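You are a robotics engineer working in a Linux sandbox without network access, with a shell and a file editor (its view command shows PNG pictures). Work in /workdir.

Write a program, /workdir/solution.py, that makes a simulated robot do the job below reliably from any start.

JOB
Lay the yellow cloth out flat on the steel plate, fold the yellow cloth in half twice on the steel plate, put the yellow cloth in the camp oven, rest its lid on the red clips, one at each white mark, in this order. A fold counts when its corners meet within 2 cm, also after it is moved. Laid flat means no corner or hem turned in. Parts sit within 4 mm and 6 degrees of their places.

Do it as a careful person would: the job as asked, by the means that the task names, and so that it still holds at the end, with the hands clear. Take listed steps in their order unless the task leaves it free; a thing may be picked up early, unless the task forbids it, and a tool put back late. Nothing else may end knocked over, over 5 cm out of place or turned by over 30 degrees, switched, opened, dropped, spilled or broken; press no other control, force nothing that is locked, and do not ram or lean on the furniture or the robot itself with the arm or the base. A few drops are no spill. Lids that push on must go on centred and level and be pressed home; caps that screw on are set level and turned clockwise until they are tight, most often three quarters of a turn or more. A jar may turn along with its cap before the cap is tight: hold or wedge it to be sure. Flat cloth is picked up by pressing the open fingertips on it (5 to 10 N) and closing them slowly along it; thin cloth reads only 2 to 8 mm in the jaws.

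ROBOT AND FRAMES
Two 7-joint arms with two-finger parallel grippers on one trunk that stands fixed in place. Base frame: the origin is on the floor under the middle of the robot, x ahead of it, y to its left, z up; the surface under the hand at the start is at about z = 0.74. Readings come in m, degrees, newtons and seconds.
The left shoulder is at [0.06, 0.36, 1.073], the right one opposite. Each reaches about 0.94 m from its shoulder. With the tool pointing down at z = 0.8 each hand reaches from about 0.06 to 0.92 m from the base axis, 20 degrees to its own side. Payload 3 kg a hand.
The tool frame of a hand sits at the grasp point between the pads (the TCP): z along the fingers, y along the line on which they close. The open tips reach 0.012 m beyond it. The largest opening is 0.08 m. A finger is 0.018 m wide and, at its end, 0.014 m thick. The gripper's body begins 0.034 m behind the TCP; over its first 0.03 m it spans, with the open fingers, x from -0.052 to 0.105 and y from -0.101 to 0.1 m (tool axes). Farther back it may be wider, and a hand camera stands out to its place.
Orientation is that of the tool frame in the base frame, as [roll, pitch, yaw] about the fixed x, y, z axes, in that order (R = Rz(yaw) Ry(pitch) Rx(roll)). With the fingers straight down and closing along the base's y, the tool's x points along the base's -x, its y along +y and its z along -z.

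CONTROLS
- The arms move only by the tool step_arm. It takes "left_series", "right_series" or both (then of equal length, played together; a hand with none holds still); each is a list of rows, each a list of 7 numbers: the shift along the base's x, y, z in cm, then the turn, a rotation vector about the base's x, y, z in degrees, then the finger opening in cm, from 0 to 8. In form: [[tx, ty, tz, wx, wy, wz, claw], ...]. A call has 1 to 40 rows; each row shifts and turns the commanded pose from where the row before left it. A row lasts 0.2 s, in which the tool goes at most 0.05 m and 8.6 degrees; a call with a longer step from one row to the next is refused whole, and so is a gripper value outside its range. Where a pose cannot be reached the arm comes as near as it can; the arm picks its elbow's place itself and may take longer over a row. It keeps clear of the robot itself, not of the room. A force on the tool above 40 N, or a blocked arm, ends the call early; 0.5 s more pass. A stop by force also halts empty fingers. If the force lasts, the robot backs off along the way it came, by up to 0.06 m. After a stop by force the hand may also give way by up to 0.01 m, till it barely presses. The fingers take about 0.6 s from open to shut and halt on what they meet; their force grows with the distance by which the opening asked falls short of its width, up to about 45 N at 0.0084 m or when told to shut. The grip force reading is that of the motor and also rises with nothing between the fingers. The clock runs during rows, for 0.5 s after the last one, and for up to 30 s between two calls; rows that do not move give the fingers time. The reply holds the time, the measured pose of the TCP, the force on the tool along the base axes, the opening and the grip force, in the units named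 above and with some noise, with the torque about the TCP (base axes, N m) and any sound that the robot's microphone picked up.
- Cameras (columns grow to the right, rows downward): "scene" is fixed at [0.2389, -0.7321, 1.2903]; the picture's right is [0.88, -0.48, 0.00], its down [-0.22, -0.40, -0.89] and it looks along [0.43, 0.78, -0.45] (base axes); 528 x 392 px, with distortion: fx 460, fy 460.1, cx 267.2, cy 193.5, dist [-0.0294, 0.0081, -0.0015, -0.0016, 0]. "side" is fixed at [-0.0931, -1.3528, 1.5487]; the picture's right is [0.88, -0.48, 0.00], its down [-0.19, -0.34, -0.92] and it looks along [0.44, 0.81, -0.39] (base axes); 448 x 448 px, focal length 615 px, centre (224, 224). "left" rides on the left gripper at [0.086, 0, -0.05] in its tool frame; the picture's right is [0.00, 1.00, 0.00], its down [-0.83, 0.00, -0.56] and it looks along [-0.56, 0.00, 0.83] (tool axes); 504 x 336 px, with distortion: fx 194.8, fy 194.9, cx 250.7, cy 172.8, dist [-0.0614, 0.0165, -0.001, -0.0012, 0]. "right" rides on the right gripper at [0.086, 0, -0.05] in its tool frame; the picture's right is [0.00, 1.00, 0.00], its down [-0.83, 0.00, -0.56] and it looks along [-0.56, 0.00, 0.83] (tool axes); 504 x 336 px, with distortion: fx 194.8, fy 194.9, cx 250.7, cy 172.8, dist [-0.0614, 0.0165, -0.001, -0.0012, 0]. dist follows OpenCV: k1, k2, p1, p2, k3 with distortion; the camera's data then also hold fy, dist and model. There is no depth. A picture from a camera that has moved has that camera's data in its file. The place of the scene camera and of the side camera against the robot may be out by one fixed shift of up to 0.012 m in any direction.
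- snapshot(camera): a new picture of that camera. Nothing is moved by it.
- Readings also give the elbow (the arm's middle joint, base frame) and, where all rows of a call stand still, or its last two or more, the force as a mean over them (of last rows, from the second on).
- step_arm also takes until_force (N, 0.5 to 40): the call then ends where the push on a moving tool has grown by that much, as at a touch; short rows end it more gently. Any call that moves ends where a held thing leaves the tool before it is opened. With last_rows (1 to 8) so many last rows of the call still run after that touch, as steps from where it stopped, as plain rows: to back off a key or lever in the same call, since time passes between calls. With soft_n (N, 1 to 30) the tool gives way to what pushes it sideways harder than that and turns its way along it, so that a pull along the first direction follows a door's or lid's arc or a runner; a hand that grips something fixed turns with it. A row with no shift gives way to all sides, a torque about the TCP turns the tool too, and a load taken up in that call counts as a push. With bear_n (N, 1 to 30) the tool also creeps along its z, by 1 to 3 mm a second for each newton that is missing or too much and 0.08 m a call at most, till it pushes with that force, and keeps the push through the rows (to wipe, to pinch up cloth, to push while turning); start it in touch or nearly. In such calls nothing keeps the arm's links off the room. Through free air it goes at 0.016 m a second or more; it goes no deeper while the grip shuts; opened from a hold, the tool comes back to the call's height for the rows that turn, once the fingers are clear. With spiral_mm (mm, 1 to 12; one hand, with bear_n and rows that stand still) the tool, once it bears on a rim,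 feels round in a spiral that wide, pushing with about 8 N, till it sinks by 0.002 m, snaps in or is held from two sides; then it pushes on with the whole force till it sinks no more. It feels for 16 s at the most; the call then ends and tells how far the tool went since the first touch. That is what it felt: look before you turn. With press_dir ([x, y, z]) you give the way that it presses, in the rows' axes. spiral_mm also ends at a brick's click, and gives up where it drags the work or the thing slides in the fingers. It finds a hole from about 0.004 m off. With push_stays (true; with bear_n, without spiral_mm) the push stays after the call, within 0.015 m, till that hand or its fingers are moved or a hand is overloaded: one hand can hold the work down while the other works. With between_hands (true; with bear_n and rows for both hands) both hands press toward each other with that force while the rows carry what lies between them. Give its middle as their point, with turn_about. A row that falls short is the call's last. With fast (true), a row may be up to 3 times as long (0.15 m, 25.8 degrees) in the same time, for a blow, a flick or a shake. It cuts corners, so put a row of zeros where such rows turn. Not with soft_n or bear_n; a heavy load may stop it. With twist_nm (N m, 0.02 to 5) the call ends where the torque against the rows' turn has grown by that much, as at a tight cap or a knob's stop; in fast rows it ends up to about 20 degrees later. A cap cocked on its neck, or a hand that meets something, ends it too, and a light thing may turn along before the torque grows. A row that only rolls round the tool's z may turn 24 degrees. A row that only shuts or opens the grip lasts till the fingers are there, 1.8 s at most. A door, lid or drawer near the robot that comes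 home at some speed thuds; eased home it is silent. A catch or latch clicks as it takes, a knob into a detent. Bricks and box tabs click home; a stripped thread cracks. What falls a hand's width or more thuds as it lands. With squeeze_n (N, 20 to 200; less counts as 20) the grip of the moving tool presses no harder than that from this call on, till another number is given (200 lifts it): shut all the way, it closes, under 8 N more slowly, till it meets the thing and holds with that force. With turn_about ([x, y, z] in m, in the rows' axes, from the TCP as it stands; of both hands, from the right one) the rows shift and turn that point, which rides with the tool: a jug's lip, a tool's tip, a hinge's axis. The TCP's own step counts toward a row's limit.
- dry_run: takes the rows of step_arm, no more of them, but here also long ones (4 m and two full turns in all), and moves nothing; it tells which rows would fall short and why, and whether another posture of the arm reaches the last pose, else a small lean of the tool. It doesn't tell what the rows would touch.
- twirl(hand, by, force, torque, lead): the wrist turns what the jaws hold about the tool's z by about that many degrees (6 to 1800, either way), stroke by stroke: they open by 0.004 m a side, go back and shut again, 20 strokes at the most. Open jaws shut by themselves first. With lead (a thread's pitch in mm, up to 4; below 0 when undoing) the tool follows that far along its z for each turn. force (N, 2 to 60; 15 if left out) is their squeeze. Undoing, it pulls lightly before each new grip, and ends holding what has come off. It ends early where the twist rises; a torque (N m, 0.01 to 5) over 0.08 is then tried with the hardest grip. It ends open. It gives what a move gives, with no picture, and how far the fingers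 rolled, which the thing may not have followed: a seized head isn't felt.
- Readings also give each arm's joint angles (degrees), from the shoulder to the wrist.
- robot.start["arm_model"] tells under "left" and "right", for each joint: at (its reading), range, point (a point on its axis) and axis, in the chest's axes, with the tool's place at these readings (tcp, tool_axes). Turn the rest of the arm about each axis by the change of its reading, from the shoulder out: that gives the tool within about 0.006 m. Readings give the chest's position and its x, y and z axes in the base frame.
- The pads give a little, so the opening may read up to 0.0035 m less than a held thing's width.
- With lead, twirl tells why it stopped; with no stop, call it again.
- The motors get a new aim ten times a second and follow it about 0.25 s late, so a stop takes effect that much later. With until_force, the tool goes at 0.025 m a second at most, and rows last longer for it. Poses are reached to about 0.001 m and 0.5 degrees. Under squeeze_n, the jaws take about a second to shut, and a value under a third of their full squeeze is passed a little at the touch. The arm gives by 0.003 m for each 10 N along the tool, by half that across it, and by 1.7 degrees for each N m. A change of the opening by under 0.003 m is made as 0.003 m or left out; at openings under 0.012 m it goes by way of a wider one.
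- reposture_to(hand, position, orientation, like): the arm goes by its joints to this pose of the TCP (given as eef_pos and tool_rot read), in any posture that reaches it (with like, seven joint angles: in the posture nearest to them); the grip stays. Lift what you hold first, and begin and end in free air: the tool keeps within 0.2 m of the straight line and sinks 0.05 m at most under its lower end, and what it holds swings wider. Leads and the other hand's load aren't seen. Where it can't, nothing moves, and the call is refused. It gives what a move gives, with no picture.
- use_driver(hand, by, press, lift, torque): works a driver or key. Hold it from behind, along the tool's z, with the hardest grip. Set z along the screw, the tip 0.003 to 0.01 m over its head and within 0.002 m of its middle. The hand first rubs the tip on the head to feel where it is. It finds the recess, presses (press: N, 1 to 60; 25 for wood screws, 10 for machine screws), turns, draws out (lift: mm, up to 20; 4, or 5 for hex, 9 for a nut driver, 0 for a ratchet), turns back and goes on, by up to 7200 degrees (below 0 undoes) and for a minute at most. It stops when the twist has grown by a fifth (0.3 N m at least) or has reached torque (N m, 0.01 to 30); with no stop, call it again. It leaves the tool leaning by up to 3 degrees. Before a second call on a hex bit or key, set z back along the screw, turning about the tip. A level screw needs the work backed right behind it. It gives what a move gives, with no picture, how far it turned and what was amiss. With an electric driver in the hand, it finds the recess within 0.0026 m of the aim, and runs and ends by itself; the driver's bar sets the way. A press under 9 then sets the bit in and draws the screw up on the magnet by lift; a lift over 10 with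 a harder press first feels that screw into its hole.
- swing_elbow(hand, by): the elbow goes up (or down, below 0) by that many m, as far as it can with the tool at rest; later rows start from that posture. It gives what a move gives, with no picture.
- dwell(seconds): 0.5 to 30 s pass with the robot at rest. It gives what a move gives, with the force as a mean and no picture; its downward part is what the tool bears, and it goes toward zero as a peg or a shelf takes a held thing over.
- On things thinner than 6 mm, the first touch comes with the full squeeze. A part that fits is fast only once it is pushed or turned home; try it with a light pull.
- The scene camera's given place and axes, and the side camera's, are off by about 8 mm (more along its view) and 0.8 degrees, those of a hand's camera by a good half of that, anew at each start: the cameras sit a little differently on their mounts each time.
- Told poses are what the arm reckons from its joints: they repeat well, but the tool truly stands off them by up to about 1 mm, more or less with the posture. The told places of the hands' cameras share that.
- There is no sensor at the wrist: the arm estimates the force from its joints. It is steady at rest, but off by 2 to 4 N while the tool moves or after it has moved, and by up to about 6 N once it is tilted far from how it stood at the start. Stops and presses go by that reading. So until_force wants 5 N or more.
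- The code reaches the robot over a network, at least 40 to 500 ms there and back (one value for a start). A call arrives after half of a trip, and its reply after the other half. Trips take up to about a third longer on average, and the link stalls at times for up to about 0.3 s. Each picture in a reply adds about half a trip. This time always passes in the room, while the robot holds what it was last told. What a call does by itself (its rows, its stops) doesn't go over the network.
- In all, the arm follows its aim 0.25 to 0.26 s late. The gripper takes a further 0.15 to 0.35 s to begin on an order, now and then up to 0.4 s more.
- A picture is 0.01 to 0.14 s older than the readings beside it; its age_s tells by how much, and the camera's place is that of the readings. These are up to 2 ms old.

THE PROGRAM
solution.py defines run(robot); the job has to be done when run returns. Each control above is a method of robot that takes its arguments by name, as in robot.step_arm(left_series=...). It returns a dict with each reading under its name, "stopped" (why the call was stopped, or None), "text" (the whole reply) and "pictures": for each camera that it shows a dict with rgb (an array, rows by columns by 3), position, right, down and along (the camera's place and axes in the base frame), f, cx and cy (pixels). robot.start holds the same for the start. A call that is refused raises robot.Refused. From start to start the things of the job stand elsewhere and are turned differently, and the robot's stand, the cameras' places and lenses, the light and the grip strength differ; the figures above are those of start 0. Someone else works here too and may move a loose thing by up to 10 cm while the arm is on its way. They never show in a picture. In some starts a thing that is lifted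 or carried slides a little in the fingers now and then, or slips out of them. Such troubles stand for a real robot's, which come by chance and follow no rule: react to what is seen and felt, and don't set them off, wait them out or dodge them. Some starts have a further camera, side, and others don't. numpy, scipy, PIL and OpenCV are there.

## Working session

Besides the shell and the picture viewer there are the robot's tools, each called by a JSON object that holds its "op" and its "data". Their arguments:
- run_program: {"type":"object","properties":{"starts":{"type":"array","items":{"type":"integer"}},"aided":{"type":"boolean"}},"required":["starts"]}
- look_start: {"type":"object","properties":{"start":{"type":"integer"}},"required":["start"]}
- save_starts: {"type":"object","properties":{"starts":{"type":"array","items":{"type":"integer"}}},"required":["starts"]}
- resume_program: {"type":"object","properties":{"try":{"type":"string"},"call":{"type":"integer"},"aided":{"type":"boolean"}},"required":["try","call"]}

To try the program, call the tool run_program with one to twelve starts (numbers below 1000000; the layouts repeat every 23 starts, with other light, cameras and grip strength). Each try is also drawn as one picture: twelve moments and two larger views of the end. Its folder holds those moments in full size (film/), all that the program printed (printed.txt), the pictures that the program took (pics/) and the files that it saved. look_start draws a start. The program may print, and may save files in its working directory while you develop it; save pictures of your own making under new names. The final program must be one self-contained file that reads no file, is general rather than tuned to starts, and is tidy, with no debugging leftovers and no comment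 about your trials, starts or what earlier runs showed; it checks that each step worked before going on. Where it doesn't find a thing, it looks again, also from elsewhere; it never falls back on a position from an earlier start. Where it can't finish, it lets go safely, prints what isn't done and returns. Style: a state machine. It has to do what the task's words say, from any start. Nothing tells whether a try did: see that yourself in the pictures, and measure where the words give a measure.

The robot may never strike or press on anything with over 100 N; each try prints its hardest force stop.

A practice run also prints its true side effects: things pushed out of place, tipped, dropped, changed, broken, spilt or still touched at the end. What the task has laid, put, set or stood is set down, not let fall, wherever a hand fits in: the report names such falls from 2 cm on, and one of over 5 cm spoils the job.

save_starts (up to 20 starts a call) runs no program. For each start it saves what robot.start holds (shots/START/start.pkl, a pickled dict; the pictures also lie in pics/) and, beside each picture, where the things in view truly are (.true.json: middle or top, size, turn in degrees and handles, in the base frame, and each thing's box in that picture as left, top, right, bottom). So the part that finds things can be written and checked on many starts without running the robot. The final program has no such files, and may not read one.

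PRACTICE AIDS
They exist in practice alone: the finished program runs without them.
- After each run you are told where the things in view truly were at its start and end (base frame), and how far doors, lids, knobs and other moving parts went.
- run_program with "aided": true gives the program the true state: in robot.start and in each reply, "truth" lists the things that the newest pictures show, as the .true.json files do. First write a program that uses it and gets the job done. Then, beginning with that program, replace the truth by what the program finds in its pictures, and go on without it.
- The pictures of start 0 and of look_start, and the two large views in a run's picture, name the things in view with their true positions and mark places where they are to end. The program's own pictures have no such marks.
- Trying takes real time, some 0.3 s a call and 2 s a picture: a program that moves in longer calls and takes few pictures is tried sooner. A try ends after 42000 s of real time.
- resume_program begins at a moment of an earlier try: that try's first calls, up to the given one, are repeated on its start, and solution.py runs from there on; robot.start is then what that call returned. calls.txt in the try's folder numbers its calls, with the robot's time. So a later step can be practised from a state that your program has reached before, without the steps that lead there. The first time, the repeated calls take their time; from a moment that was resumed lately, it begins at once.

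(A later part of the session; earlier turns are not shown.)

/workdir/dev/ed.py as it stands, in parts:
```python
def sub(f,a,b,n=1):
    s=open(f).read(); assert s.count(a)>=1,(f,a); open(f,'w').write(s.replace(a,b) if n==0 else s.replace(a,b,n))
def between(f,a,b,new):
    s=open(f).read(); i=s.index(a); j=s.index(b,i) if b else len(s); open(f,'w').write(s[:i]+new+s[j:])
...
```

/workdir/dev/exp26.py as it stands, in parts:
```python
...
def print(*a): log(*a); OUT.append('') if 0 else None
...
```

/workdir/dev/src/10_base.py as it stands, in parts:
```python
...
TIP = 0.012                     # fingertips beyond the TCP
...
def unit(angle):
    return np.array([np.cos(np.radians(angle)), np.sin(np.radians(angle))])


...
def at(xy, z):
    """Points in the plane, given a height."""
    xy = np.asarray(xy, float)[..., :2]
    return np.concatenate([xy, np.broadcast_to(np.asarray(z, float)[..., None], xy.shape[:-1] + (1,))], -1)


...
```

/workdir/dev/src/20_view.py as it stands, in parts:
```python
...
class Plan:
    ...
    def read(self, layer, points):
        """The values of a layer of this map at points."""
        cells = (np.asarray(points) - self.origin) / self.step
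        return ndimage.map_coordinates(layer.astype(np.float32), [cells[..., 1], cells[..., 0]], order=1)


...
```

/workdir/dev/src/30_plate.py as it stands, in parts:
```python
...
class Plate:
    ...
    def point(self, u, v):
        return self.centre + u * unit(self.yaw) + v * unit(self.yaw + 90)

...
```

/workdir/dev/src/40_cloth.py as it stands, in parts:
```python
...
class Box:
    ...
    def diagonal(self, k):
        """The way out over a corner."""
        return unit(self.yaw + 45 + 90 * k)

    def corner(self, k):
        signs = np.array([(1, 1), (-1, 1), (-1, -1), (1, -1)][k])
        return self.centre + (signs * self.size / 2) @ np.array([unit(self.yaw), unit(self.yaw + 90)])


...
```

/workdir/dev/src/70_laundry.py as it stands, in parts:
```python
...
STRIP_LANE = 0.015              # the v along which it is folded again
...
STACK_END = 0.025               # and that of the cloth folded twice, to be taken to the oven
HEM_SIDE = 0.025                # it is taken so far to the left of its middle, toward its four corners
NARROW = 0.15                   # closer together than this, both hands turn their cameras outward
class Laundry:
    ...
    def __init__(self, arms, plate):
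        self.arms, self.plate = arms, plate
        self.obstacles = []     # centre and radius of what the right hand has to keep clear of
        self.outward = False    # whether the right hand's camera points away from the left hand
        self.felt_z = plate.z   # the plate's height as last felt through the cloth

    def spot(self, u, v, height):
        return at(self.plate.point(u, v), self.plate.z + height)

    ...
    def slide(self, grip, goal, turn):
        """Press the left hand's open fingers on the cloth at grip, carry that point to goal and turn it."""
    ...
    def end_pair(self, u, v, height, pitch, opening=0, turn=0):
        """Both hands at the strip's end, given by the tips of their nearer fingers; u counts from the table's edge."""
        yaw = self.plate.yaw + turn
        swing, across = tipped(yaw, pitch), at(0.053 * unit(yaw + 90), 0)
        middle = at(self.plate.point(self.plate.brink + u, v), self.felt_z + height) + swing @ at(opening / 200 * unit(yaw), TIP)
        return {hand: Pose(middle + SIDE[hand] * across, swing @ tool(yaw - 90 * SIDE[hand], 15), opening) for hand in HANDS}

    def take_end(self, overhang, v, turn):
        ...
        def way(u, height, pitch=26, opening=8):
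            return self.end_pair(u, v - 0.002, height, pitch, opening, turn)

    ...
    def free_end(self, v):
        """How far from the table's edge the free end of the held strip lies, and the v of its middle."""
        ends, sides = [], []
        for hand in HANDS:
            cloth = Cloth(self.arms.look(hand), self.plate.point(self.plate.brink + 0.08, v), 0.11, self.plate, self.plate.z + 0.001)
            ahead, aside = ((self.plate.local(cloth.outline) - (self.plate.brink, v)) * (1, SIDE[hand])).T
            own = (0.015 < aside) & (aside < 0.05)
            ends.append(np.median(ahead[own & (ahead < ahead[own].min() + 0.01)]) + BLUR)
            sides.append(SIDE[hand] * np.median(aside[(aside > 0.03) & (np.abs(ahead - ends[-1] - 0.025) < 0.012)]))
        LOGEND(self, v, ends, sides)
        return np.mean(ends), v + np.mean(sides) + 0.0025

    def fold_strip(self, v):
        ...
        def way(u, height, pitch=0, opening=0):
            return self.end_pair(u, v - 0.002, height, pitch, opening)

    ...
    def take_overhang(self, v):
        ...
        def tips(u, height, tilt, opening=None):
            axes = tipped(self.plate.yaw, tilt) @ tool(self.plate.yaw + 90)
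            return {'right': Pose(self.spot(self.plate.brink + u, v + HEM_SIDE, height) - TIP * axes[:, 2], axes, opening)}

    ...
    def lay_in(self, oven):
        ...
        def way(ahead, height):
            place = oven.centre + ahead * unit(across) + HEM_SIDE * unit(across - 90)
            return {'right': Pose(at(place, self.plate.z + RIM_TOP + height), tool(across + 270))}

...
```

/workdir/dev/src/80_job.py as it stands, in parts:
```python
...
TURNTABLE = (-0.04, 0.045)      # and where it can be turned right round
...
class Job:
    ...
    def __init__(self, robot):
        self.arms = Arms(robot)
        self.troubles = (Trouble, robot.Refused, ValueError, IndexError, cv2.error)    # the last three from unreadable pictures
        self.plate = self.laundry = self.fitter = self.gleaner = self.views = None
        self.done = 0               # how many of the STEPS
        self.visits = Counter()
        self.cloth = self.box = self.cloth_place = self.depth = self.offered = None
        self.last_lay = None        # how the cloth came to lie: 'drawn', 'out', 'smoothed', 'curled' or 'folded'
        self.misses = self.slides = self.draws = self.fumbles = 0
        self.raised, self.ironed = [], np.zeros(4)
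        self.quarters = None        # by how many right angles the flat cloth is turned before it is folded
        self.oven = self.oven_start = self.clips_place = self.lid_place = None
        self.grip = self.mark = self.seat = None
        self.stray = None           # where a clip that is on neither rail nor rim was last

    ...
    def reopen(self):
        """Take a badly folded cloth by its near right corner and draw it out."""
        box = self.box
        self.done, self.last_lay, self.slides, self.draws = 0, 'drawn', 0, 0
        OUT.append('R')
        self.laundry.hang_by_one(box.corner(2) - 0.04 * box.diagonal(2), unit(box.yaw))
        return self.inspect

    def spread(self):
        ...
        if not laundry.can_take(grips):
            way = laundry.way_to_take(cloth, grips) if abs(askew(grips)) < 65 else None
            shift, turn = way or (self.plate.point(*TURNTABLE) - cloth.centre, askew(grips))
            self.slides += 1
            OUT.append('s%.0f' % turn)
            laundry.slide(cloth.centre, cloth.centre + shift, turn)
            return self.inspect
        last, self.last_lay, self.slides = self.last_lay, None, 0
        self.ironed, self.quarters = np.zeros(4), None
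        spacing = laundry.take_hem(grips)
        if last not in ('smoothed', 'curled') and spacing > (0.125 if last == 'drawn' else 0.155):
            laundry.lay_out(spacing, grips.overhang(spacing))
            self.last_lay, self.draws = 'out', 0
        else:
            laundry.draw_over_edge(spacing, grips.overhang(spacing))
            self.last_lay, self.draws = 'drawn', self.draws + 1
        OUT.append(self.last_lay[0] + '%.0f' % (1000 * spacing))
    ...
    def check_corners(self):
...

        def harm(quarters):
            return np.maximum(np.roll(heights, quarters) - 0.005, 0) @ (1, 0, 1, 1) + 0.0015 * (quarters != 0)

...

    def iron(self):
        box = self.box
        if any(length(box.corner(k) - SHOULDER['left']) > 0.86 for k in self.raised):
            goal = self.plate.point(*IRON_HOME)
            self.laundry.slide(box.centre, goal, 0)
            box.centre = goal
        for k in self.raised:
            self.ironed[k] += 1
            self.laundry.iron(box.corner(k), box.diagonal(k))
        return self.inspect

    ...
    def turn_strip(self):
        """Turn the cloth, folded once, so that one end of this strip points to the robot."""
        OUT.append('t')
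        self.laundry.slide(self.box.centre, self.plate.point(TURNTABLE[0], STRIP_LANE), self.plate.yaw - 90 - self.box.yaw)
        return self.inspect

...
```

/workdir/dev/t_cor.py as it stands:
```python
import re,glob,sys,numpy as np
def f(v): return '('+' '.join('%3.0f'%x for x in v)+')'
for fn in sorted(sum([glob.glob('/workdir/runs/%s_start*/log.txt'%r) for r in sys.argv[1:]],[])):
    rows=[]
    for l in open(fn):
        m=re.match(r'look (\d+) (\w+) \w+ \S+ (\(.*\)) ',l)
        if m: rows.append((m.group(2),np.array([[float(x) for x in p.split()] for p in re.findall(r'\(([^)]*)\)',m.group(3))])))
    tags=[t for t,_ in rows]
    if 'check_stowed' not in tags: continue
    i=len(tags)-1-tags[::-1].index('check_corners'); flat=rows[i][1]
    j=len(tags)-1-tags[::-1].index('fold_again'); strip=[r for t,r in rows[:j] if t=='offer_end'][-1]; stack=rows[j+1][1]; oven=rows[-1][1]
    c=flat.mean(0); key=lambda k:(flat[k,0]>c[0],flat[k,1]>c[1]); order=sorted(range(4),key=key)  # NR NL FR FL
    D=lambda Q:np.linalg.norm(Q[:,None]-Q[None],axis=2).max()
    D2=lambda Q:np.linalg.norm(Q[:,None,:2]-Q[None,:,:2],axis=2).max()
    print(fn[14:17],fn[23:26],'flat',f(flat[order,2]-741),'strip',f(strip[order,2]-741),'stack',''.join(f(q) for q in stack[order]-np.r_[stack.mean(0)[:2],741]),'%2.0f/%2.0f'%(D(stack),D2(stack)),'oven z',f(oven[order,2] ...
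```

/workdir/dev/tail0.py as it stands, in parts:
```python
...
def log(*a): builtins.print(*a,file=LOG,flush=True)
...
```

```bash
cd /workdir/dev; python3 t_cor.py 144 146; python3 t_ov.py 144 146; python3 t_f1.py 144 146
```

```text
144 304 flat (  0   4   1   0) strip ( -2   5  -6   0) stack ( -3   0   4)(  5   4   0)( -2  -4   2)(  1  -0   1) 12/11 oven z (  3   0   3   1)  5/ 5
144 305 flat (  2  15   3   3) strip (  2  20   4   1) stack ( -1   2   9)(  2   4   0)(  0  -6  10)( -2  -0   4) 14/ 9 oven z (  8   0  10   6) 11/10
144 306 flat ( 12   0   0   0) strip ( 13   2   2   0) stack (  2  -2  16)(  1   4   0)( -1  -0   6)( -1  -1   2) 17/ 6 oven z ( 16   0   4   2) 18/ 8
144 307 flat (  0   3   1   0) strip ( -3   5  -4   0) stack (  1   4   4)(  2   8   0)(  0 -16   3)( -4   4   1) 23/23 oven z (  3   0   3   2) 19/18
144 308 flat (  1   8   0   4) strip (  1   7   0   0) stack (  2   2   8)( -1   2   0)( -4  -3   8)(  3  -0   5) 10/ 8 oven z ( 10   0  13   7) 20/17
144 309 flat (  0   9   1   0) strip ( -1   8  -5   0) stack (  7   4   8)( -2  -2   0)( -2  -2   3)( -2   0   2) 13/11 oven z (  5   0   3   2) 14/13
144 310 flat (  0   0   5   0) strip ( -4   1  -6   0) stack (  1   2   5)(  3   2   0)( -0  -2   3)( -3  -2   2)  7/ 7 oven z (  5   0   3   2) 10/10
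144 311 flat (  0   0   0   0) strip (  0   2  -2   0) stack ( -1   0   5)(  4   4   0)( -2  -5   4)( -0   1   2) 12/11 oven z (  6   0   5   3)  7/ 5
144 313 flat (  0   2   1   0) strip ( -2   5  -6   0) stack ( -3   2   5)(  6   4   0)( -3  -3   3)(  0  -4   2) 12/11 oven z (  4   0   3   1) 11/10
144 314 flat (  0   1   1   0) strip (  0   2  -4   0) stack (  0   2   5)(  1   2   0)(  2  -2   3)( -3  -2   2)  6/ 6 oven z (  3   0   4   2) 11/11
144 315 flat (  7   2   1   0) strip (  8   3   2   0) stack ( -2  -2  15)(  4   5   0)( -2  -1   6)(  0  -2   2) 18/ 9 oven z ( 18   0   7   4) 18/ 7
146 316 flat (  1  10   1   0) strip ( -2   6  -8   2) stack (  0   2   6)(  2   3   0)(  0   2   2)( -2  -6   1) 10/10 oven z (  6   0   2   1) 14/13
146 317 flat (  9   4   2   0) strip (  9   8  -7   5) stack (  9   0  24)( -6   4   0)(  1 -10  25)( -3   4   2) 29/16 oven z (  8   0  14   4) 31/30
146 318 flat (  0   4   0   0) strip ( -2   5  -5   0) stack (  0   2   4)(  2   3   0)(  0  -4   3)( -2  -1   1)  8/ 7 oven z (  5   0   3   1)  9/ 9
146 319 flat (  0   0   0   1) strip ( -2   1  -4   0) stack ( -2   2   4)(  4   2   0)( -1  -3   3)( -0  -2   1)  8/ 7 oven z (  5   0   4   1) 11/10
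146 320 flat (  3   0  11   2) strip (  0   2  -8   0) stack (  0   2  11)(  3   2   1)(  0  -1   4)( -4  -2   3) 10/ 8 oven z ( 10   0   3   3) 12/10
146 321 flat (  0   0   1   0) strip ( -3   1  -2   0) stack ( -2   6   1)(  6   9   1)(  2  -4   3)( -5 -11   2) 23/23 oven z (  2   1   3   2) 25/25
146 322 flat (  5   7   4   1) strip (  5   8  -2   0) stack ( -2   2  15)(  6   3   0)( -1  -1   9)( -3  -4   4) 17/11 oven z ( 12   0   8   5) 15/13
146 323 flat (  0   0   0   0) strip ( -1   1  -3   1) stack ( -2   4   4)(  5   2   0)( -1  -4   3)( -2  -2   1)  9/ 9 oven z (  5   0   4   1) 12/11
146 324 flat (  0   0   0   0) strip (  0   2  -3   0) stack ( -2   2   6)(  2   3   0)( -0  -4   5)( -0  -0   1)  9/ 8 oven z (  7   0   6   1)  9/ 7
146 325 flat (  0   3   0   1) strip ( -1   4  -3   0) stack (  0   3   7)(  2   2   0)(  2  -2   6)( -4  -4   5) 10/ 9 oven z (  7   0   6   5) 15/15
146 326 flat (  0  12   2   0) strip ( -2  11  -9   0) stack (  2   3   3)( -2   1   0)(  2  -3   3)( -2  -0   1)  6/ 6 oven z (  5   0   4   2) 16/15
146 327 flat (  0  14   1   1) strip ( -2  16  -5   0) stack ( -4   1   7)(  6   4   0)( -2  -1   2)( -1  -3   1) 13/10 oven z (  7   0   2   0) 11/ 8
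144 304 1 ( 10  -0)(  6   5)(  3   9)(  2   4) 12 (143 141) s2 c1 | (  3   1)(  2   4)(  2   5)(  4   0)  5 (139 137) s4 c0 | 
144 305 1 (  5   0)(  1   4)(  3   9)(  2   1) 14 (142 142) s2 c1 | (  0   3)( -1   7)(  3   8)(  6   1) 11 (139 136) s2 c2 | 
144 306 1 (  3  -1)(  1   4)(  1   3)(  4   5) 17 (137 139) s4 c1 | (  1   3)(  1   4)(  3   3)(  9   4) 18 (139 135) s3 c2 | 
144 307 1 (  5  -1)( -1   3)(  3  22)(  4   2) 23 (139 139) s3 c1 | (  3   0)( -2   3)(  8  18)( 13   1) 19 (138 139) s3 c3 | 
144 308 1 (  3  -0)(  7   2)( -0   5)(  6   0) 10 (138 140) s3 c0 | ( -1   5)(  1   7)( -1   9)( 11  -0) 17 (139 136) s3 c2 | 
144 309 1 (  1   5)(  1   3)(  1   6)( 10  -1) 13 (138 140) s2 c2 | ( -1   7)( -1   6)(  0   6)( 10  -1) 14 (140 136) s3 c4 | 
144 310 1 (  6  -0)( -0   2)(  3   2)(  4  -0)  7 (141 140) s2 c1 | (  4   4)( -1   7)(  1   4)(  6  -1) 10 (139 138) s3 c2 | 
144 311 1 (  6  -1)(  2   2)( -0   8)(  1   3) 12 (139 140) s2 c2 | (  2   0)(  1   2)(  1   4)(  4  -0)  6 (139 136) s2 c0 | 
144 313 1 ( 10   1)(  4   9)(  1   8)(  1   3) 12 (142 141) s3 c0 | (  5   4)(  1  11)(  0   7)(  2   1) 11 (140 139) s3 c0 | 
144 314 1 (  4  -1)( -0   3)(  5   4)(  3  -0)  6 (138 140) s3 c0 | (  0   5)( -2   8)(  4   8)(  6   2) 10 (140 136) s3 c3 | 
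144 315 1 (  6  -1)(  2   6)(  0   5)(  0   6) 18 (137 140) s4 c2 | (  2   3)( -1   9)( -1   5)(  2   6) 18 (139 136) s4 c0 | 
146 316 1 (  4   3)( -0  12)(  3   4)(  3   4) 10 (142 141) s1 c3 | (  1   6)( -0   9)(  5   2)(  9   1) 14 (140 138) s3 c5 | 
146 317 1 ( -1   2)(  2   2)(  6  15)( 14   5) 29 (136 141) s3 c2 | ( -3   4)(  0   4)( -0  16)( 16   4) 26 (140 139) s8 c4 | 
146 318 1 (  3   1)( -1   5)(  2   8)(  2   2)  8 (140 141) s2 c0 | (  1  -1)( -1   1)(  4   4)(  8  -3) 11 (138 136) s3 c2 | 
146 319 1 (  6   4)(  2   8)(  1   9)(  0   4)  8 (142 143) s2 c2 | ( -1   6)( -2  10)( -1   6)(  2   1) 10 (140 137) s3 c1 | 
146 320 1 (  4   3)( -3   7)(  1   6)(  1   3) 10 (141 140) s2 c0 | (  1   3)( -4   5)(  1   1)(  4   0) 12 (139 138) s2 c3 | 
146 321 1 (  2   3)( 12   7)( 19  -1)( -1  11) 23 (140 141) s3 c2 | ( 11  -2)( -4  19)(  8  12)( 11   1) 25 (139 143) s5 c7 | 
146 322 1 (  9   0)( -0   7)(  2   4)(  1   1) 17 (141 140) s4 c0 | (  4   5)( -4  11)(  1   3)(  4  -0) 16 (140 137) s3 c2 | 
146 323 1 (  7   3)( -0   8)(  1   9)( -0   2)  9 (140 141) s3 c3 | ( -1   5)( -4  10)( -1   8)(  2   1) 12 (140 138) s2 c2 | 
146 324 1 (  4   2)(  1   5)(  1   9)(  0   3)  9 (139 140) s2 c1 | (  1   4)( -0   6)(  1   8)(  4   1)  9 (140 138) s2 c2 | 
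146 325 1 (  7   2)( -1   8)(  6   6)(  5   1) 10 (140 140) s4 c4 | (  3   5)( -0   9)(  8   4)( 11  -1) 15 (140 139) s3 c4 | 
146 326 1 (  0   3)( -1   4)(  3   7)(  4   1)  6 (138 142) s3 c1 | (  0   5)(  0   5)(  8   9)( 14   0) 16 (139 138) s3 c4 | 
146 327 1 ( 10  -0)(  3   7)(  2   5)( -0   3) 13 (141 140) s3 c0 | (  7   2)(  2   9)(  2   5)(  4   1) 11 (139 139) s4 c0 | 
[[ 0.          0.         -4.00101701  4.02465319 -3.01655695  4.99372203
  -2.60146214  1.0061633 ]
 [ 0.          0.         -1.73280624  2.82284336  0.02021489  2.98269835
   3.16703355 -2.89204069]]
[[0.  0.  4.2 2.5 5.5 5.  5.7 2.9]
 [0.  0.  3.5 4.2 3.2 5.  5.3 2.8]]
144 304  20 (  0   4   1   0) off ( -0  -1) (100 -98) 2.0/2.0 2.0/2.0 (  6   3   0) (  7   2  -5)  7 15
144 305  28 (  4   9   2   0) off ( -4  -3) ( 98 -99) 2.1/2.1 2.1/2.1 ( -2   9  -6) ( 17  14 -12) 22 25
144 305  52 (  6  10   1   4) off ( -1   1) ( 99 -98) 2.1/2.1 1.8/2.1 (  9   3  -6) (  6   4  -9)  9 13
144 305 102 (  2  15   3   3) off ( -2   0) (100 -98) 2.4/2.1 2.4/1.8 ( 10   1   2) ( -4   7 -19) 10 20
144 306  29 ( 12   0   0   0) off ( -1  -2) ( 98 -99) 2.0/2.0 2.0/2.0 (  1  -5 -14) (  4  -3  -2)  5 15
144 307  20 (  0   3   1   0) off ( -3  -3) ( 98 -98) 2.0/2.3 2.0/2.3 ( 18   2   0) (  1   3  -5) 18 (136 274) (  8   2   6   3) (  0   0   3   7) 25
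144 308  36 (  1   8   0   4) off ( -1   0) ( 99 -99) 2.2/2.2 2.2/2.2 (  7  -7   0) (  1  -4  -7) 10 13
144 309  23 (  0   9   1   0) off ( -4  -3) ( 97 -100) 2.0/2.0 2.0/2.0 (  4  -5  -1) (  2   0  -8)  6 (137 276) (  3   2   5   3) (  0   1   3   0) 15
144 310  24 (  0   0   5   0) off ( -2  -3) ( 99 -98) 3.1/2.6 2.1/2.3 (  5   2  -2) (  2   3  -1)  5 13
144 311  26 (  0   0   0   0) off ( -1  -0) (100 -97) 2.1/2.3 2.1/2.1 (  7   2  -2) (  4   1  -2)  7 14
144 312  21 (  0   0   1   0) off ( -1  -1) (102 -96) 1.9/2.1 1.9/1.9 (  7   2   0) (  4   1  -1)  7 14
144 312  51 ( 12   5   8   2) off ( -2  -1) (100 -98) 1.9/2.6 1.9/2.4 ( -4  31  -9) (  8   4  -3) 31 (137 277) (  7   5   3   5) (  5   2   0   8) 26
144 313  21 (  0   2   1   0) off (  2   1) (101 -98) 2.1/2.1 2.1/2.1 (  5   4  -1) (  7   1  -5)  7 15
144 314  20 (  0   1   1   0) off ( -1  -3) ( 98 -101) 2.6/2.0 2.0/2.0 (  5   3  -1) (  2   1  -2)  6 16
144 315  22 (  7   2   1   0) off (  0   1) (100 -98) 2.1/2.1 2.1/2.1 (  4  -2  -7) (  8   1  -3)  8 (136 277) (  6   2   3   2) (  0   2   0   1) 21
146 316  25 (  1  10   1   0) off ( -0  -4) (101 -96) 4.0/2.9 2.1/2.1 ( -1   3  -2) (  4  -2  -3)  4 (137 278) (  2   2   4   4) (  0   0   1   0) 15
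146 317  21 (  0   3   1   0) off ( -6  -4) ( 99 -98) 5.3/2.1 2.1/2.1 (-19  18   0) ( 12  17  -4) 26 24
146 317  89 (  9   4   2   0) off ( -2  -4) (101 -96) 2.1/2.1 2.1/2.1 ( 12 -14  -9) (  0  -7  -4) 18 26
146 318  22 (  0   4   0   0) off ( -2  -2) ( 98 -98) 2.1/2.1 2.1/2.1 (  6   2  -1) (  3   1  -4)  6 14
146 319  25 (  0   0   0   1) off ( -1   1) (100 -97) 2.2/2.2 2.2/2.2 (  6   4  -2) (  3  -2  -1)  7 (140 279) (  1   2   3   3) (  0   0   2   0) 13
146 320  48 (  1  14   1   0) off ( -6  -3) (104 -94) 2.1/2.4 2.1/2.4 (-20  15  -3) ( -6  26 -16) 27 (137 283) (  3   3   4   7) (  0   2  14   5) 16
146 320  70 (  3   0  11   2) off ( -2  -1) ( 99 -99) 2.8/2.1 2.5/2.1 (  2   2  -5) (  0   2  -2)  3 (139 277) (  3   2   3   3) (  0   2   2   0) 14
146 321  20 (  0   0   1   0) off ( -4  -6) ( 98 -99) 1.8/2.2 1.8/2.2 ( 12   6   0) ( 11   6  -1) 13 (136 278) (  7   3   6   3) (  0   3   3   6) 23
146 322  30 (  0   0   0   0) off (  2  -0) ( 98 -99) 2.0/2.0 2.0/2.0 (  2  -5  -1) (  2  -4  -1)  5 (139 277) (  7   3   5   3) (  0   3   4   4) 22
146 322  92 (  5   7   4   1) off ( -1  -0) (101 -97) 2.2/2.0 2.2/2.0 (  2   5  -5) (  7  11  -8) 13 (138 278) (  3   4   5   3) (  0   4   1   0) 15
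146 323  25 (  0   0   0   0) off ( -4  -2) (100 -98) 2.1/2.1 2.1/2.1 (  8   3  -2) (  2   4   0)  9 (137 277) (  1   1   5   2) (  0   3   2   0) 14
146 324  25 (  0   0   0   0) off ( -3  -2) (101 -97) 2.0/3.0 2.0/2.0 (  7   0  -2) (  4   0  -2)  7 14
146 325  26 (  0   3   0   1) off ( -4  -2) (101 -98) 1.9/1.9 1.9/1.9 (  6   2  -2) (  2   5  -4)  6 13
146 326  29 (  0  12   2   0) off ( -2  -2) ( 99 -99) 2.3/1.8 2.3/1.8 (  6   0  -1) ( -1   1 -11)  6 15
146 327  42 (  0  14   1   1) off ( -1  -1) (100 -98) 1.9/1.9 1.9/1.9 (  2   6  -2) (  3   7 -17)  8 (137 278) (  3   2   3   2) (  0   1   0   0) 17
```

```bash
cd /workdir/dev; cat lib.py; ls; ls /workdir/runs | tail -30; df -h /workdir | tail -1; grep -n "Box" /workdir/runs/146_start321/log.txt | head -5 | cut -c1-400
```

```text
import glob, pickle, json, sys
exec(''.join(open(f).read() for f in sorted(glob.glob('/workdir/dev/src/*.py'))))
def LOGRIM(*a): pass
def oldview(path, mount=np.zeros(6)):
    o=pickle.load(open(path,'rb')); h,c=list(o['pictures'].items())[0]; s=o['state']
    v=View(c,np.array(s[h+'_eef_pos']),Rotation.from_euler('xyz',s[h+'_tool_rot'],degrees=True).as_matrix(),s[h+'_grip_width'],mount,np.array([0.1,0,4.5]))
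    v.rgb=c['rgb']; v.truth=o.get('truth',[]); v.hand=h; v.tcp=np.array(s[h+'_eef_pos']); v.R=Rotation.from_euler('xyz',s[h+'_tool_rot'],degrees=True).as_matrix(); return v
def rgbplan(v,plan):
    px=v.project(at(plan.xy,plan.z)).astype('f4'); return cv2.remap(v.rgb[:,:,::-1],px,None,cv2.INTER_CUBIC)
def tile(ims,cols,path='/tmp/c.png'):
    h=max(i.shape[0] for i in ims); w=max(i.shape[1] for i in ims); out=[]
    for i in ims:
        o=np.zeros((h,w,3),np.uint8); o[:i.shape[0],:i.shape[1]]=i; out.append(o)
    while len(out)%cols: out.append(out[0]*0)
    cv2.imwrite(path,np.vstack([np.hstack(out[i:i+cols]) for i in range(0,len(out),cols)]))

def draw_cloth(v,c,label=''):
    im=rgbplan(v,c.plan).copy(); P=lambda p:tuple(np.round((np.asarray(p)[:2]-c.plan.origin)/c.plan.step).astype(int).tolist())
    for p in c.outline[::2]: im[P(p)[1],P(p)[0]]=(255,255,0)
    H=c.hems(1 if 'heap' in label else 2)
    for h in H:
        cv2.line(im,P(h.start),P(h.end),(0,0,255) if h.shade>0 else (255,0,255),2)
        if h.leg_at_start: cv2.circle(im,P(h.start),5,(0,255,0),2)
    for t in getattr(v,'truth',[]):
        if t['name']=='yellow cloth':
            for p in t['own_corners']: cv2.circle(im,P(p),3,(255,0,0),-1)
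    im=np.ascontiguousarray(im.transpose(1,0,2)[::-1,::-1])
    cv2.putText(im,'%s %.2f %s'%(label,c.area/CLOTH**2,'' if c.whole else 'cut'),(4,14),0,0.5,(0,255,255))
    cv2.putText(im,' '.join('%.0f'%(h.span*1000) for h in H),(4,32),0,0.5,(0,255,255))
    return im

def newview(path):
    o=pickle.load(open(path,'rb')); v=oldview(path,o['mount']); v.tag=o['tag']; v.plate=Plate(**o['plate']) if o['plate'] else None; return v
_dc=draw_cloth
def draw_cloth(v,c,label=''):
    im=_dc(v,c,label); n=im.shape[0]-1
    g=max(c.hem_grips(),key=lambda g:g.worth-0.0004*abs(wrap(g.yaw)),default=None)
    if g and 'heap' not in label:
        for p,o in zip(g.points,g.corners):
            q=(p-c.plan.origin)/c.plan.step; cv2.drawMarker(im,(int(n-q[1]),int(n-q[0])),(0,160,0) if o else (0,0,0),cv2.MARKER_TILTED_CROSS,12,3)
    return im
arch.py
base0.py
base1.py
callat.py
cam0.py
clipt.py
ctx.sh
e1.py
e2.py
e3.py
e4.py
e5.py
e6.py
e7.py
e8.py
ed.py
errs.sh
exp1.py
exp10.py
exp11.py
exp12.py
exp13.py
exp14.py
exp15.py
exp16.py
exp17.py
exp18.py
exp19.py
exp2.py
exp20.py
exp21.py
exp22.py
exp23.py
exp24.py
exp25.py
exp26.py
exp27.py
exp28.py
exp29.py
exp3.py
exp30.py
exp31.py
exp32.py
exp33.py
exp34.py
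exp35.py
exp36.py
exp37.py
exp38.py
exp39.py
exp4.py
exp40.py
exp41.py
exp42.py
exp43.py
exp44.py
exp45.py
exp46.py
exp47.py
exp5.py
exp6.py
exp7.py
exp8.py
exp9.py
f1.py
f2.py
final.py
folds.py
hp.py
hq.py
hv.py
ik.py
lib.py
m023.pkl
mk.sh
mont.py
moved.py
out.sh
pics3.py
queue.txt
res.sh
ridge.py
seq.py
shows.py
side.py
slips.py
src
src_old1
src_old2
src_old3
src_old4
src_old5
src_old6
src_old7
strip.py
t_box.py
t_cal.py
t_cor.py
t_f1.py
t_fa.py
t_grip.py
t_lid.py
t_lid2.py
t_map.py
t_ov.py
t_oven.py
t_ph.py
t_plough.py
t_rake.py
t_show.py
t_show2.py
t_str.py
tail0.py
top.py
undefined.py
vars39.py
zoom.py
145_start200
146_start316
146_start317
146_start318
146_start319
146_start320
146_start321
146_start322
146_start323
146_start324
146_start325
146_start326
146_start327
147_start321
148_start321
149_start321
150_start321
151_start321
152_start321
153_start321
154_start321
155_start317
156_start317
157_start317
158_start305
159_start305
160_start305
161_start307
162_start307
163_start307
/dev/vda        252G  7.6G   74G  10% /
38:Box(centre=array([0.66713979, 0.53116171]), yaw=np.float64(-9.604593308537472), size=array([0.16412292, 0.15584437]), side_gaps=array([0.02852946, 0.0230238 , 0.02370883, 0.02527712]), corner_gaps=array([0.02792202, 0.0103071 , 0.02634804, 0.02410755]))
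57:Box(centre=array([0.74678085, 0.15582202]), yaw=np.float64(1.1550601563633869), size=array([0.28760974, 0.16854149]), side_gaps=array([0.09227854, 0.04602934, 0.04421706, 0.04140455]), corner_gaps=array([0.04468585, 0.03699209, 0.03890272, 0.02730181]))
71:Box(centre=array([0.75004521, 0.14408666]), yaw=np.float64(-32.77286936469302), size=array([0.23731584, 0.22167848]), side_gaps=array([0.08735639, 0.04792914, 0.10574832, 0.10672549]), corner_gaps=array([0.01493758, 0.04569545, 0.00354964, 0.07966926]))
91:Box(centre=array([0.72007459, 0.15441794]), yaw=np.float64(1.3092515888521692), size=array([0.24851745, 0.24451964]), side_gaps=array([0.08508223, 0.05651433, 0.0020526 , 0.00173805]), corner_gaps=array([0.05647424, 0.        , 0.        , 0.        ]))
120:Box(centre=array([0.71242492, 0.10302508]), yaw=np.float64(1.2658725725235453), size=array([0.27457922, 0.27363643]), side_gaps=array([0.00268813, 0.00243933, 0.00606746, 0.00260224]), corner_gaps=array([0.        , 0.        , 0.00245042, 0.        ]))
```

```bash
cd /workdir/dev; cat > t_strip.py <<'EOF'
import re,glob,sys,numpy as np
def f(v): return '('+' '.join('%2.0f'%x for x in v)+')'
def pts(s): return np.array([[float(x) for x in p.split()] for p in re.findall(r'\(([^)]*)\)',s)])
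for fn in sorted(sum([glob.glob('/workdir/runs/%s_start*/log.txt'%r) for r in sys.argv[1:]],[])):
    txt=open(fn).read().replace(',\n ',', '); last=None; armed=False; out=''
    for l in txt.split('\n'):
        if l.startswith('look'):
            last=l
            if ' check_corners ' in l: armed=True
            if ' fold_again ' in l: armed=False
        elif l.startswith('Box') and armed and '(' in last:
            B=[np.array(eval(x),float)*1000 for x in re.findall(r'array\((\[[^\]]*\])',l)]
            if B[1].min()>200: continue
            if B[1].max()<250 or B[1].min()>160: armed=False; continue
            T=pts(last); D=np.linalg.norm(T[:,None,:2]-T[None,:,:2],axis=2); e=np.unique(np.sort(D,1)[:,1])
            print(fn[14:17],fn[23:26],'%3s'%last.split()[1],'%-9s'%f(e),'z%2.0f'%(1000*float(last.split()[-1])-741),f(B[1]),f(B[2]),f(B[3]),'BAD' if e.max()>15 else '')
EOF
python3 t_strip.py 144 146
```

```text
144 304  21 ( 7  7)   z15 (142 279) ( 3  2  3  2) ( 0  0  0  0) 
144 304  22 ( 6  7)   z15 (280 138) ( 3  2  2  3) ( 0  0  0  0) 
144 305  29 ( 9 22)   z25 (143 282) ( 5  3  4  2) ( 1  5  1  2) BAD
144 305  30 ( 9 21)   z25 (283 140) ( 3  3  1  4) ( 2  0  2  0) BAD
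144 305  53 ( 7  9)   z13 (141 279) ( 3  3  2  3) ( 1  2  0  0) 
144 305  54 ( 6 10)   z13 (282 139) ( 4  3  2  4) ( 0  0  1  0) 
144 305 103 ( 8 10)   z20 (141 278) ( 2  2  3  2) ( 2  3  1  0) 
144 305 104 ( 9 11)   z20 (280 140) ( 3  3  2  4) ( 3  0  0  0) 
144 306  30 ( 5  5)   z15 (140 279) ( 2  3  3  1) ( 0  2  2  0) 
144 306  31 ( 4  6)   z14 (282 139) ( 2  3  2  2) ( 0  2  0  0) 
144 307  20 ( 3 18)   z25 (136 274) ( 8  2  6  3) ( 0  0  3  7) BAD
144 307  21 ( 3 17)   z25 (276 136) ( 2  5  5  8) ( 0  2  8  0) BAD
144 308  37 ( 4 10)   z13 (139 278) ( 2  2  2  2) ( 0  0  1  0) 
144 308  38 ( 4 10)   z13 (280 137) ( 2  3  1  3) ( 0  1  0  0) 
144 309  23 ( 2  6)   z15 (137 276) ( 3  2  5  3) ( 0  1  3  0) 
144 309  24 ( 1  8)   z14 (280 137) ( 2  4  1  4) ( 1  3  0  0) 
144 310  25 ( 4  5)   z13 (140 277) ( 1  2  2  2) ( 0  1  1  0) 
144 310  26 ( 4  4)   z13 (278 138) ( 2  2  3  2) ( 2  1  0  0) 
144 311  27 ( 4  7)   z14 (141 279) ( 1  2  3  2) ( 0  1  1  0) 
144 311  28 ( 4  7)   z14 (279 139) ( 2  3  2  2) ( 0  2  2  0) 
144 312  22 ( 4  7)   z14 (142 278) ( 3  3  2  2) ( 0  1  0  0) 
144 312  23 ( 4  7)   z13 (280 139) ( 3  2  2  4) ( 1  0  0  0) 
144 312  51 ( 9 31)   z26 (137 277) ( 7  5  3  5) ( 5  2  0  8) BAD
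144 312  52 ( 9 30)   z26 (279 138) ( 4  3  7  6) ( 1  2 10  5) BAD
144 313  22 ( 6  7)   z15 (141 278) ( 4  2  4  2) ( 0  2  1  0) 
144 313  23 ( 6  8)   z14 (280 138) ( 3  3  2  4) ( 1  0  0  0) 
144 314  21 ( 2  6)   z16 (140 277) ( 5  3  2  2) ( 0  0  0  0) 
144 314  22 ( 3  5)   z14 (278 137) ( 2  3  1  4) ( 0  0  0  0) 
144 315  22 ( 4  8)   z21 (136 277) ( 6  2  3  2) ( 0  2  0  1) 
144 315  23 ( 4  7)   z21 (278 138) ( 3  4  2  7) ( 2  1  2  0) 
146 316  25 ( 3  4)   z15 (137 278) ( 2  2  4  4) ( 0  0  1  0) 
146 316  26 ( 3  4)   z15 (278 137) ( 5  2  2  2) ( 0  1  1  0) 
146 317  22 (21 26)   z24 (136 283) ( 5  4  3  3) ( 0  5 14  2) BAD
146 317  23 (22 105)  z38 (254 146) (119 22 31 46) (25  8 29 43) BAD
146 317  90 ( 7 18)   z26 (140 279) ( 4  2  3  3) ( 0  0  5  0) BAD
146 317  91 ( 7 18)   z25 (279 139) ( 2  3  3  5) ( 0  5  1  0) BAD
146 318  23 ( 3  6)   z14 (140 277) ( 4  2  2  3) ( 0  1  0  0) 
146 318  24 ( 3  6)   z13 (279 137) ( 2  2  1  3) ( 0  0  0  0) 
146 319  25 ( 4  7)   z13 (140 279) ( 1  2  3  3) ( 0  0  2  0) 
146 319  26 ( 4  7)   z12 (281 141) ( 2  3  3  2) ( 0  2  0  0) 
146 320  48 (25 27)   z16 (137 283) ( 3  3  4  7) ( 0  2 14  5) BAD
146 320  49 (101 108 229) z30 (323 97) (25 14 34 39) (20  0 36 23) BAD
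146 320  50 (101 108 256) z31 (101 311) ( 8 45 39 60) ( 0 31 40 14) BAD
146 320  51 (101 107 254) z26 (100 319) (10 32 38 53) ( 0 35 36 15) BAD
146 320  52 (92 119 181) z40 (112 260) (35 20 26 71) (23  0  0 37) BAD
146 320  53 (93 99 174) z28 (320 123) (108 40 25 28) (39 17 28  3) BAD
146 320  70 ( 2  3)   z14 (139 277) ( 3  2  3  3) ( 0  2  2  0) 
146 320  71 ( 2  2)   z13 (280 139) ( 1  3  3  2) ( 2  2  0  0) 
146 321  20 (13 13)   z23 (136 278) ( 7  3  6  3) ( 0  3  3  6) 
146 321  21 (13 13)   z23 (281 136) ( 2  5  4  8) ( 3  1  7  0) 
146 322  30 ( 4  5)   z22 (139 277) ( 7  3  5  3) ( 0  3  4  4) 
146 322  31 ( 4  5)   z22 (282 139) ( 2  4  2  8) ( 1  2  5  0) 
146 322  72 (51 159 213) z34 (293 136) (102 32 40 48) (31  0 42 24) BAD
146 322  73 (51 158 233) z30 (279 142) (127 44 28 44) (41  0 31 24) BAD
146 322  92 ( 5 13)   z15 (138 278) ( 3  4  5  3) ( 0  4  1  0) 
146 322  93 ( 4 13)   z13 (280 139) ( 2  2  4  3) ( 2  1  1  0) 
146 323  25 ( 4  9)   z14 (137 277) ( 1  1  5  2) ( 0  3  2  0) 
146 323  26 ( 4  8)   z14 (278 138) ( 2  4  2  2) ( 3  4  0  0) 
146 324  26 ( 4  7)   z14 (139 279) ( 1  1  2  3) ( 0  0  2  0) 
146 324  27 ( 4  6)   z14 (279 138) ( 2  4  2  2) ( 0  3  0  0) 
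146 325  27 ( 5  6)   z13 (139 278) ( 2  1  3  3) ( 0  2  3  0) 
146 325  28 ( 4  5)   z12 (278 138) ( 2  4  2  2) ( 2  2  0  0) 
146 326  30 ( 1  6)   z15 (141 276) ( 4  3  3  2) ( 0  2  0  0) 
146 326  31 ( 1  6)   z14 (280 139) ( 3  2  2  4) ( 0  0  0  0) 
146 327  42 ( 6  8)   z17 (137 278) ( 3  2  3  2) ( 0  1  0  0) 
146 327  43 ( 6  7)   z17 (280 138) ( 2  3  2  5) ( 0  0  0  0) 
```

```bash
cd /workdir/dev; cat > t_stack.py <<'EOF'
import re,glob,sys,numpy as np
def f(v): return '('+' '.join('%2.0f'%x for x in v)+')'
def pts(s): return np.array([[float(x) for x in p.split()] for p in re.findall(r'\(([^)]*)\)',s)])
for fn in sorted(sum([glob.glob('/workdir/runs/%s_start*/log.txt'%r) for r in sys.argv[1:]],[])):
    txt=open(fn).read().replace(',\n ',', '); last=None; armed=False; out=''
    for l in txt.split('\n'):
        if l.startswith('look'):
            last=l
            if ' fold_again ' in l: armed=True
        elif l.startswith('Box') and (armed or 'check_stowed' in last) and '(' in last:
            armed=False
            B=[np.array(eval(x),float)*1000 for x in re.findall(r'array\((\[[^\]]*\])',l)]
            T=pts(last); D=np.linalg.norm(T[:,None]-T[None],axis=2)
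            out+='%s %2.0f z%2.0f %s%s%s | '%('OV' if 'check_stowed' in last else 'PL',D.max(),1000*float(last.split()[-1])-741-26*('check_stowed' in last),f(B[1]),f(B[2]),f(B[3]))
    print(fn[14:17],fn[23:26],out)
EOF
python3 t_stack.py 144 146
```

```text
144 304 PL 12 z20 (143 141)( 2  2  1  2)( 0  1  0  3) | OV  5 z19 (139 137)( 3  4  1  1)( 2  0  1  0) | 
144 305 PL 18 z17 (143 143)( 2  2  1  3)( 0  0  0  3) | PL 17 z24 (144 143)( 3  1  1  3)( 1  1  4  5) | PL 14 z21 (142 142)( 2  2  2  1)( 0  2  0  0) | OV 11 z19 (139 137)( 2  2  2  2)( 0  0  3  1) | 
144 306 PL 17 z19 (137 139)( 2  2  1  4)( 0  1  0  0) | OV 18 z19 (139 135)( 2  4  2  2)( 0  0  2  0) | 
144 307 PL 23 z24 (139 139)( 2  3  1  3)( 0  1  1  2) | OV 19 z24 (138 139)( 3  3  2  2)( 0  0  2  2) | 
144 308 PL 10 z20 (138 140)( 3  2  2  3)( 3  0  0  0) | OV 17 z22 (139 136)( 2  2  2  2)( 0  0  2  1) | 
144 309 PL 13 z20 (138 140)( 2  2  1  2)( 0  2  0  3) | OV 14 z20 (140 136)( 1  3  3  2)( 4  0  3  0) | 
144 310 PL  7 z19 (141 140)( 1  2  2  2)( 0  1  0  0) | OV 10 z19 (139 138)( 2  2  2  3)( 0  0  2  0) | 
144 311 PL 12 z17 (139 140)( 1  2  2  2)( 0  2  1  0) | OV  6 z19 (139 136)( 2  2  1  1)( 0  0  1  1) | 
144 312 PL 14 z19 (143 143)( 2  1  1  3)( 0  2  0  4) | 
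144 313 PL 12 z21 (141 141)( 2  2  2  2)( 0  0  0  1) | OV 11 z22 (140 139)( 3  2  2  1)( 2  0  0  0) | 
144 314 PL  6 z19 (138 140)( 1  1  1  2)( 0  0  0  2) | OV 10 z21 (140 136)( 3  2  2  2)( 1  0  3  0) | 
144 315 PL 18 z25 (137 139)( 2  2  2  4)( 1  2  4  0) | OV 18 z24 (139 135)( 4  4  2  2)( 0  3  0  4) | 
146 316 PL 10 z16 (142 141)( 1  1  1  1)( 0  2  0  0) | OV 14 z17 (140 138)( 1  2  2  3)( 0  0  5  1) | 
146 317 PL 29 z25 (137 142)( 2  4  5  3)( 0  3  1  5) | OV 26 z19 (140 139)( 2  2  3  8)( 0  0  4  1) | 
146 318 PL  8 z18 (141 140)( 2  2  1  2)( 0  0  0  1) | OV 11 z20 (138 136)( 3  3  1  3)( 1  0  3  0) | 
146 319 PL  8 z19 (141 142)( 1  2  1  2)( 0  1  0  0) | OV 10 z20 (139 137)( 2  3  2  2)( 0  0  2  0) | 
146 320 PL 10 z18 (141 140)( 1  2  2  1)( 0  1  0  0) | OV 12 z17 (139 138)( 2  2  2  2)( 0  0  2  0) | 
146 321 PL 23 z26 (140 141)( 3  2  2  2)( 0  2  1  3) | OV 25 z25 (139 143)( 2  5  4  6)( 4  0  7  2) | 
146 322 PL 17 z28 (140 140)( 4  1  1  2)( 4  0  0  0) | OV 16 z22 (140 137)( 2  2  2  3)( 0  1  2  0) | 
146 323 PL  9 z21 (140 140)( 1  3  2  2)( 0  3  0  0) | OV 12 z22 (140 138)( 2  2  2  2)( 0  0  3  1) | 
146 324 PL  9 z17 (139 140)( 1  2  1  1)( 0  1  0  0) | OV  9 z19 (140 137)( 2  2  2  3)( 0  0  2  0) | 
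146 325 PL 10 z22 (140 140)( 2  3  2  3)( 0  4  1  0) | OV 15 z21 (140 139)( 3  2  2  2)( 0  1  4  1) | 
146 326 PL  6 z17 (138 142)( 1  1  2  3)( 0  1  0  1) | OV 16 z23 (140 137)( 3  2  2  1)( 1  0  4  2) | 
146 327 PL 13 z19 (141 140)( 1  2  2  2)( 0  0  0  1) | OV 11 z19 (139 139)( 3  4  2  2)( 5  0  0  0) | 
```

```bash
cd /workdir/dev; cp -r src src_old8; cat > /tmp/e.py <<'EOF'
from ed import *
sub(L,"HEM_SIDE = 0.025                # it is taken so far to the left of its middle, toward its four corners","HEM_SIDE = 0.025                # it is taken so far beside its middle, toward its four corners")
sub(L,"""        self.felt_z = plate.z   # the plate's height as last felt through the cloth
""","""        self.felt_z = plate.z   # the plate's height as last felt through the cloth
        self.side = 1           # 1 if the folded cloth's four corners lie on its left, -1 if on its right
""")
sub(L,"return self.end_pair(u, v - 0.002, height, pitch, opening, turn)","return self.end_pair(u, v, height, pitch, opening, turn)")
sub(L,"return self.end_pair(u, v - 0.002, height, pitch, opening)","return self.end_pair(u, v, height, pitch, opening)")
sub(L,"middle = at(self.plate.point(self.plate.brink + u, v), self.felt_z + height) + swing @ at(opening / 200 * unit(yaw), TIP)",
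"""tips = at(self.plate.point(self.plate.brink + u, v - 0.002 * self.side), self.felt_z + height)
        middle = tips + swing @ at(opening / 200 * unit(yaw), TIP)""")
sub(L,"v + np.mean(sides) + 0.0025","v + np.mean(sides) + 0.0025 * self.side")
sub(L,"self.spot(self.plate.brink + u, v + HEM_SIDE, height)","self.spot(self.plate.brink + u, v + self.side * HEM_SIDE, height)")
sub(L,"ahead * unit(across) + HEM_SIDE * unit(across - 90)","ahead * unit(across) + self.side * HEM_SIDE * unit(across - 90)")
sub(J,"""        self.quarters = None        # by how many right angles the flat cloth is turned before it is folded
""","")
sub(J,"self.ironed, self.quarters = np.zeros(4), None","self.ironed = np.zeros(4)")
between(J,"""
        def harm(quarters):""","""    def iron(self):""","""        self.laundry.side = -1 if heights[2] > max(heights[1], 0.002) + 0.003 else 1    # the more curled near corner ends lowest
        self.done = 1
        return self.fold_once

""")
sub(J,"""        self.laundry.slide(self.box.centre, self.plate.point(TURNTABLE[0], STRIP_LANE), self.plate.yaw - 90 - self.box.yaw)""",
"""        turn = self.plate.yaw - 90 * self.laundry.side - self.box.yaw
        self.laundry.slide(self.box.centre, self.plate.point(TURNTABLE[0], STRIP_LANE), turn)""")
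sub(J,'''"""Take a badly folded cloth by its near right corner and draw it out."""
        box = self.box''','''"""Take a badly folded cloth by the near end of its first crease and draw it out."""
        box, k = self.box, 2 if self.laundry.side > 0 else 1''')
sub(J,"box.corner(2) - 0.04 * box.diagonal(2)","box.corner(k) - 0.04 * box.diagonal(k)")
EOF
python3 /tmp/e.py; cat ed.py; grep -n "def iron" -B22 src/80_job.py; grep -n "RIM\b.*=\|RIM_TOP =\|OVEN_FLOOR =" src/50_oven.py | head
```

```text
def sub(f,a,b,n=1):
    s=open(f).read(); assert s.count(a)>=1,(f,a); open(f,'w').write(s.replace(a,b) if n==0 else s.replace(a,b,n))
def between(f,a,b,new):
    s=open(f).read(); i=s.index(a); j=s.index(b,i) if b else len(s); open(f,'w').write(s[:i]+new+s[j:])
B='src/10_base.py'; C='src/40_cloth.py'; O='src/50_oven.py'; A='src/60_arms.py'; L='src/70_laundry.py'; F='src/75_fitter.py'; J='src/80_job.py'
273-        if self.raised:
274-            return self.iron
275-        if heights.max() > 0.016 or gaps.max() > 0.0095:
276-            self.last_lay = 'curled'
277-            return self.spread
278-
279-        def harm(quarters):
280-            return np.maximum(np.roll(heights, quarters) - 0.005, 0) @ (1, 0, 1, 1) + 0.0015 * (quarters != 0)
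281-
282-        self.quarters = min((0, -1, 1, 2), key=harm) if self.quarters is None else 0
283-        if self.quarters:
284-            return self.turn_square
285-        self.done = 1
286-        return self.fold_once
287-
288-    def turn_square(self):
289-        """Turn a corner that keeps curling up to the near left, from where it ends beneath all other layers."""
290-        OUT.append('Q%d' % self.quarters)
291-        self.ironed = np.roll(self.ironed, self.quarters)
292-        self.laundry.slide(self.box.centre, self.plate.point(*FLAT_HOME), wrap(self.plate.yaw - self.box.yaw + 90 * self.quarters))
293-        return self.inspect
294-
295:    def iron(self):
3:RIM = 0.128                     # radius of the middle of the oven's wall
6:RIM_TOP = 0.092                 # heights above the table
10:OVEN_FLOOR = 0.026
90:    light[unit(angles).T @ (view.place[:2] - centre) > RIM - 0.025] = np.nanTraceback (most recent call last):
  File "/tmp/e.py", line 1, in <module>
    from ed import *
ModuleNotFoundError: No module named 'ed'
```

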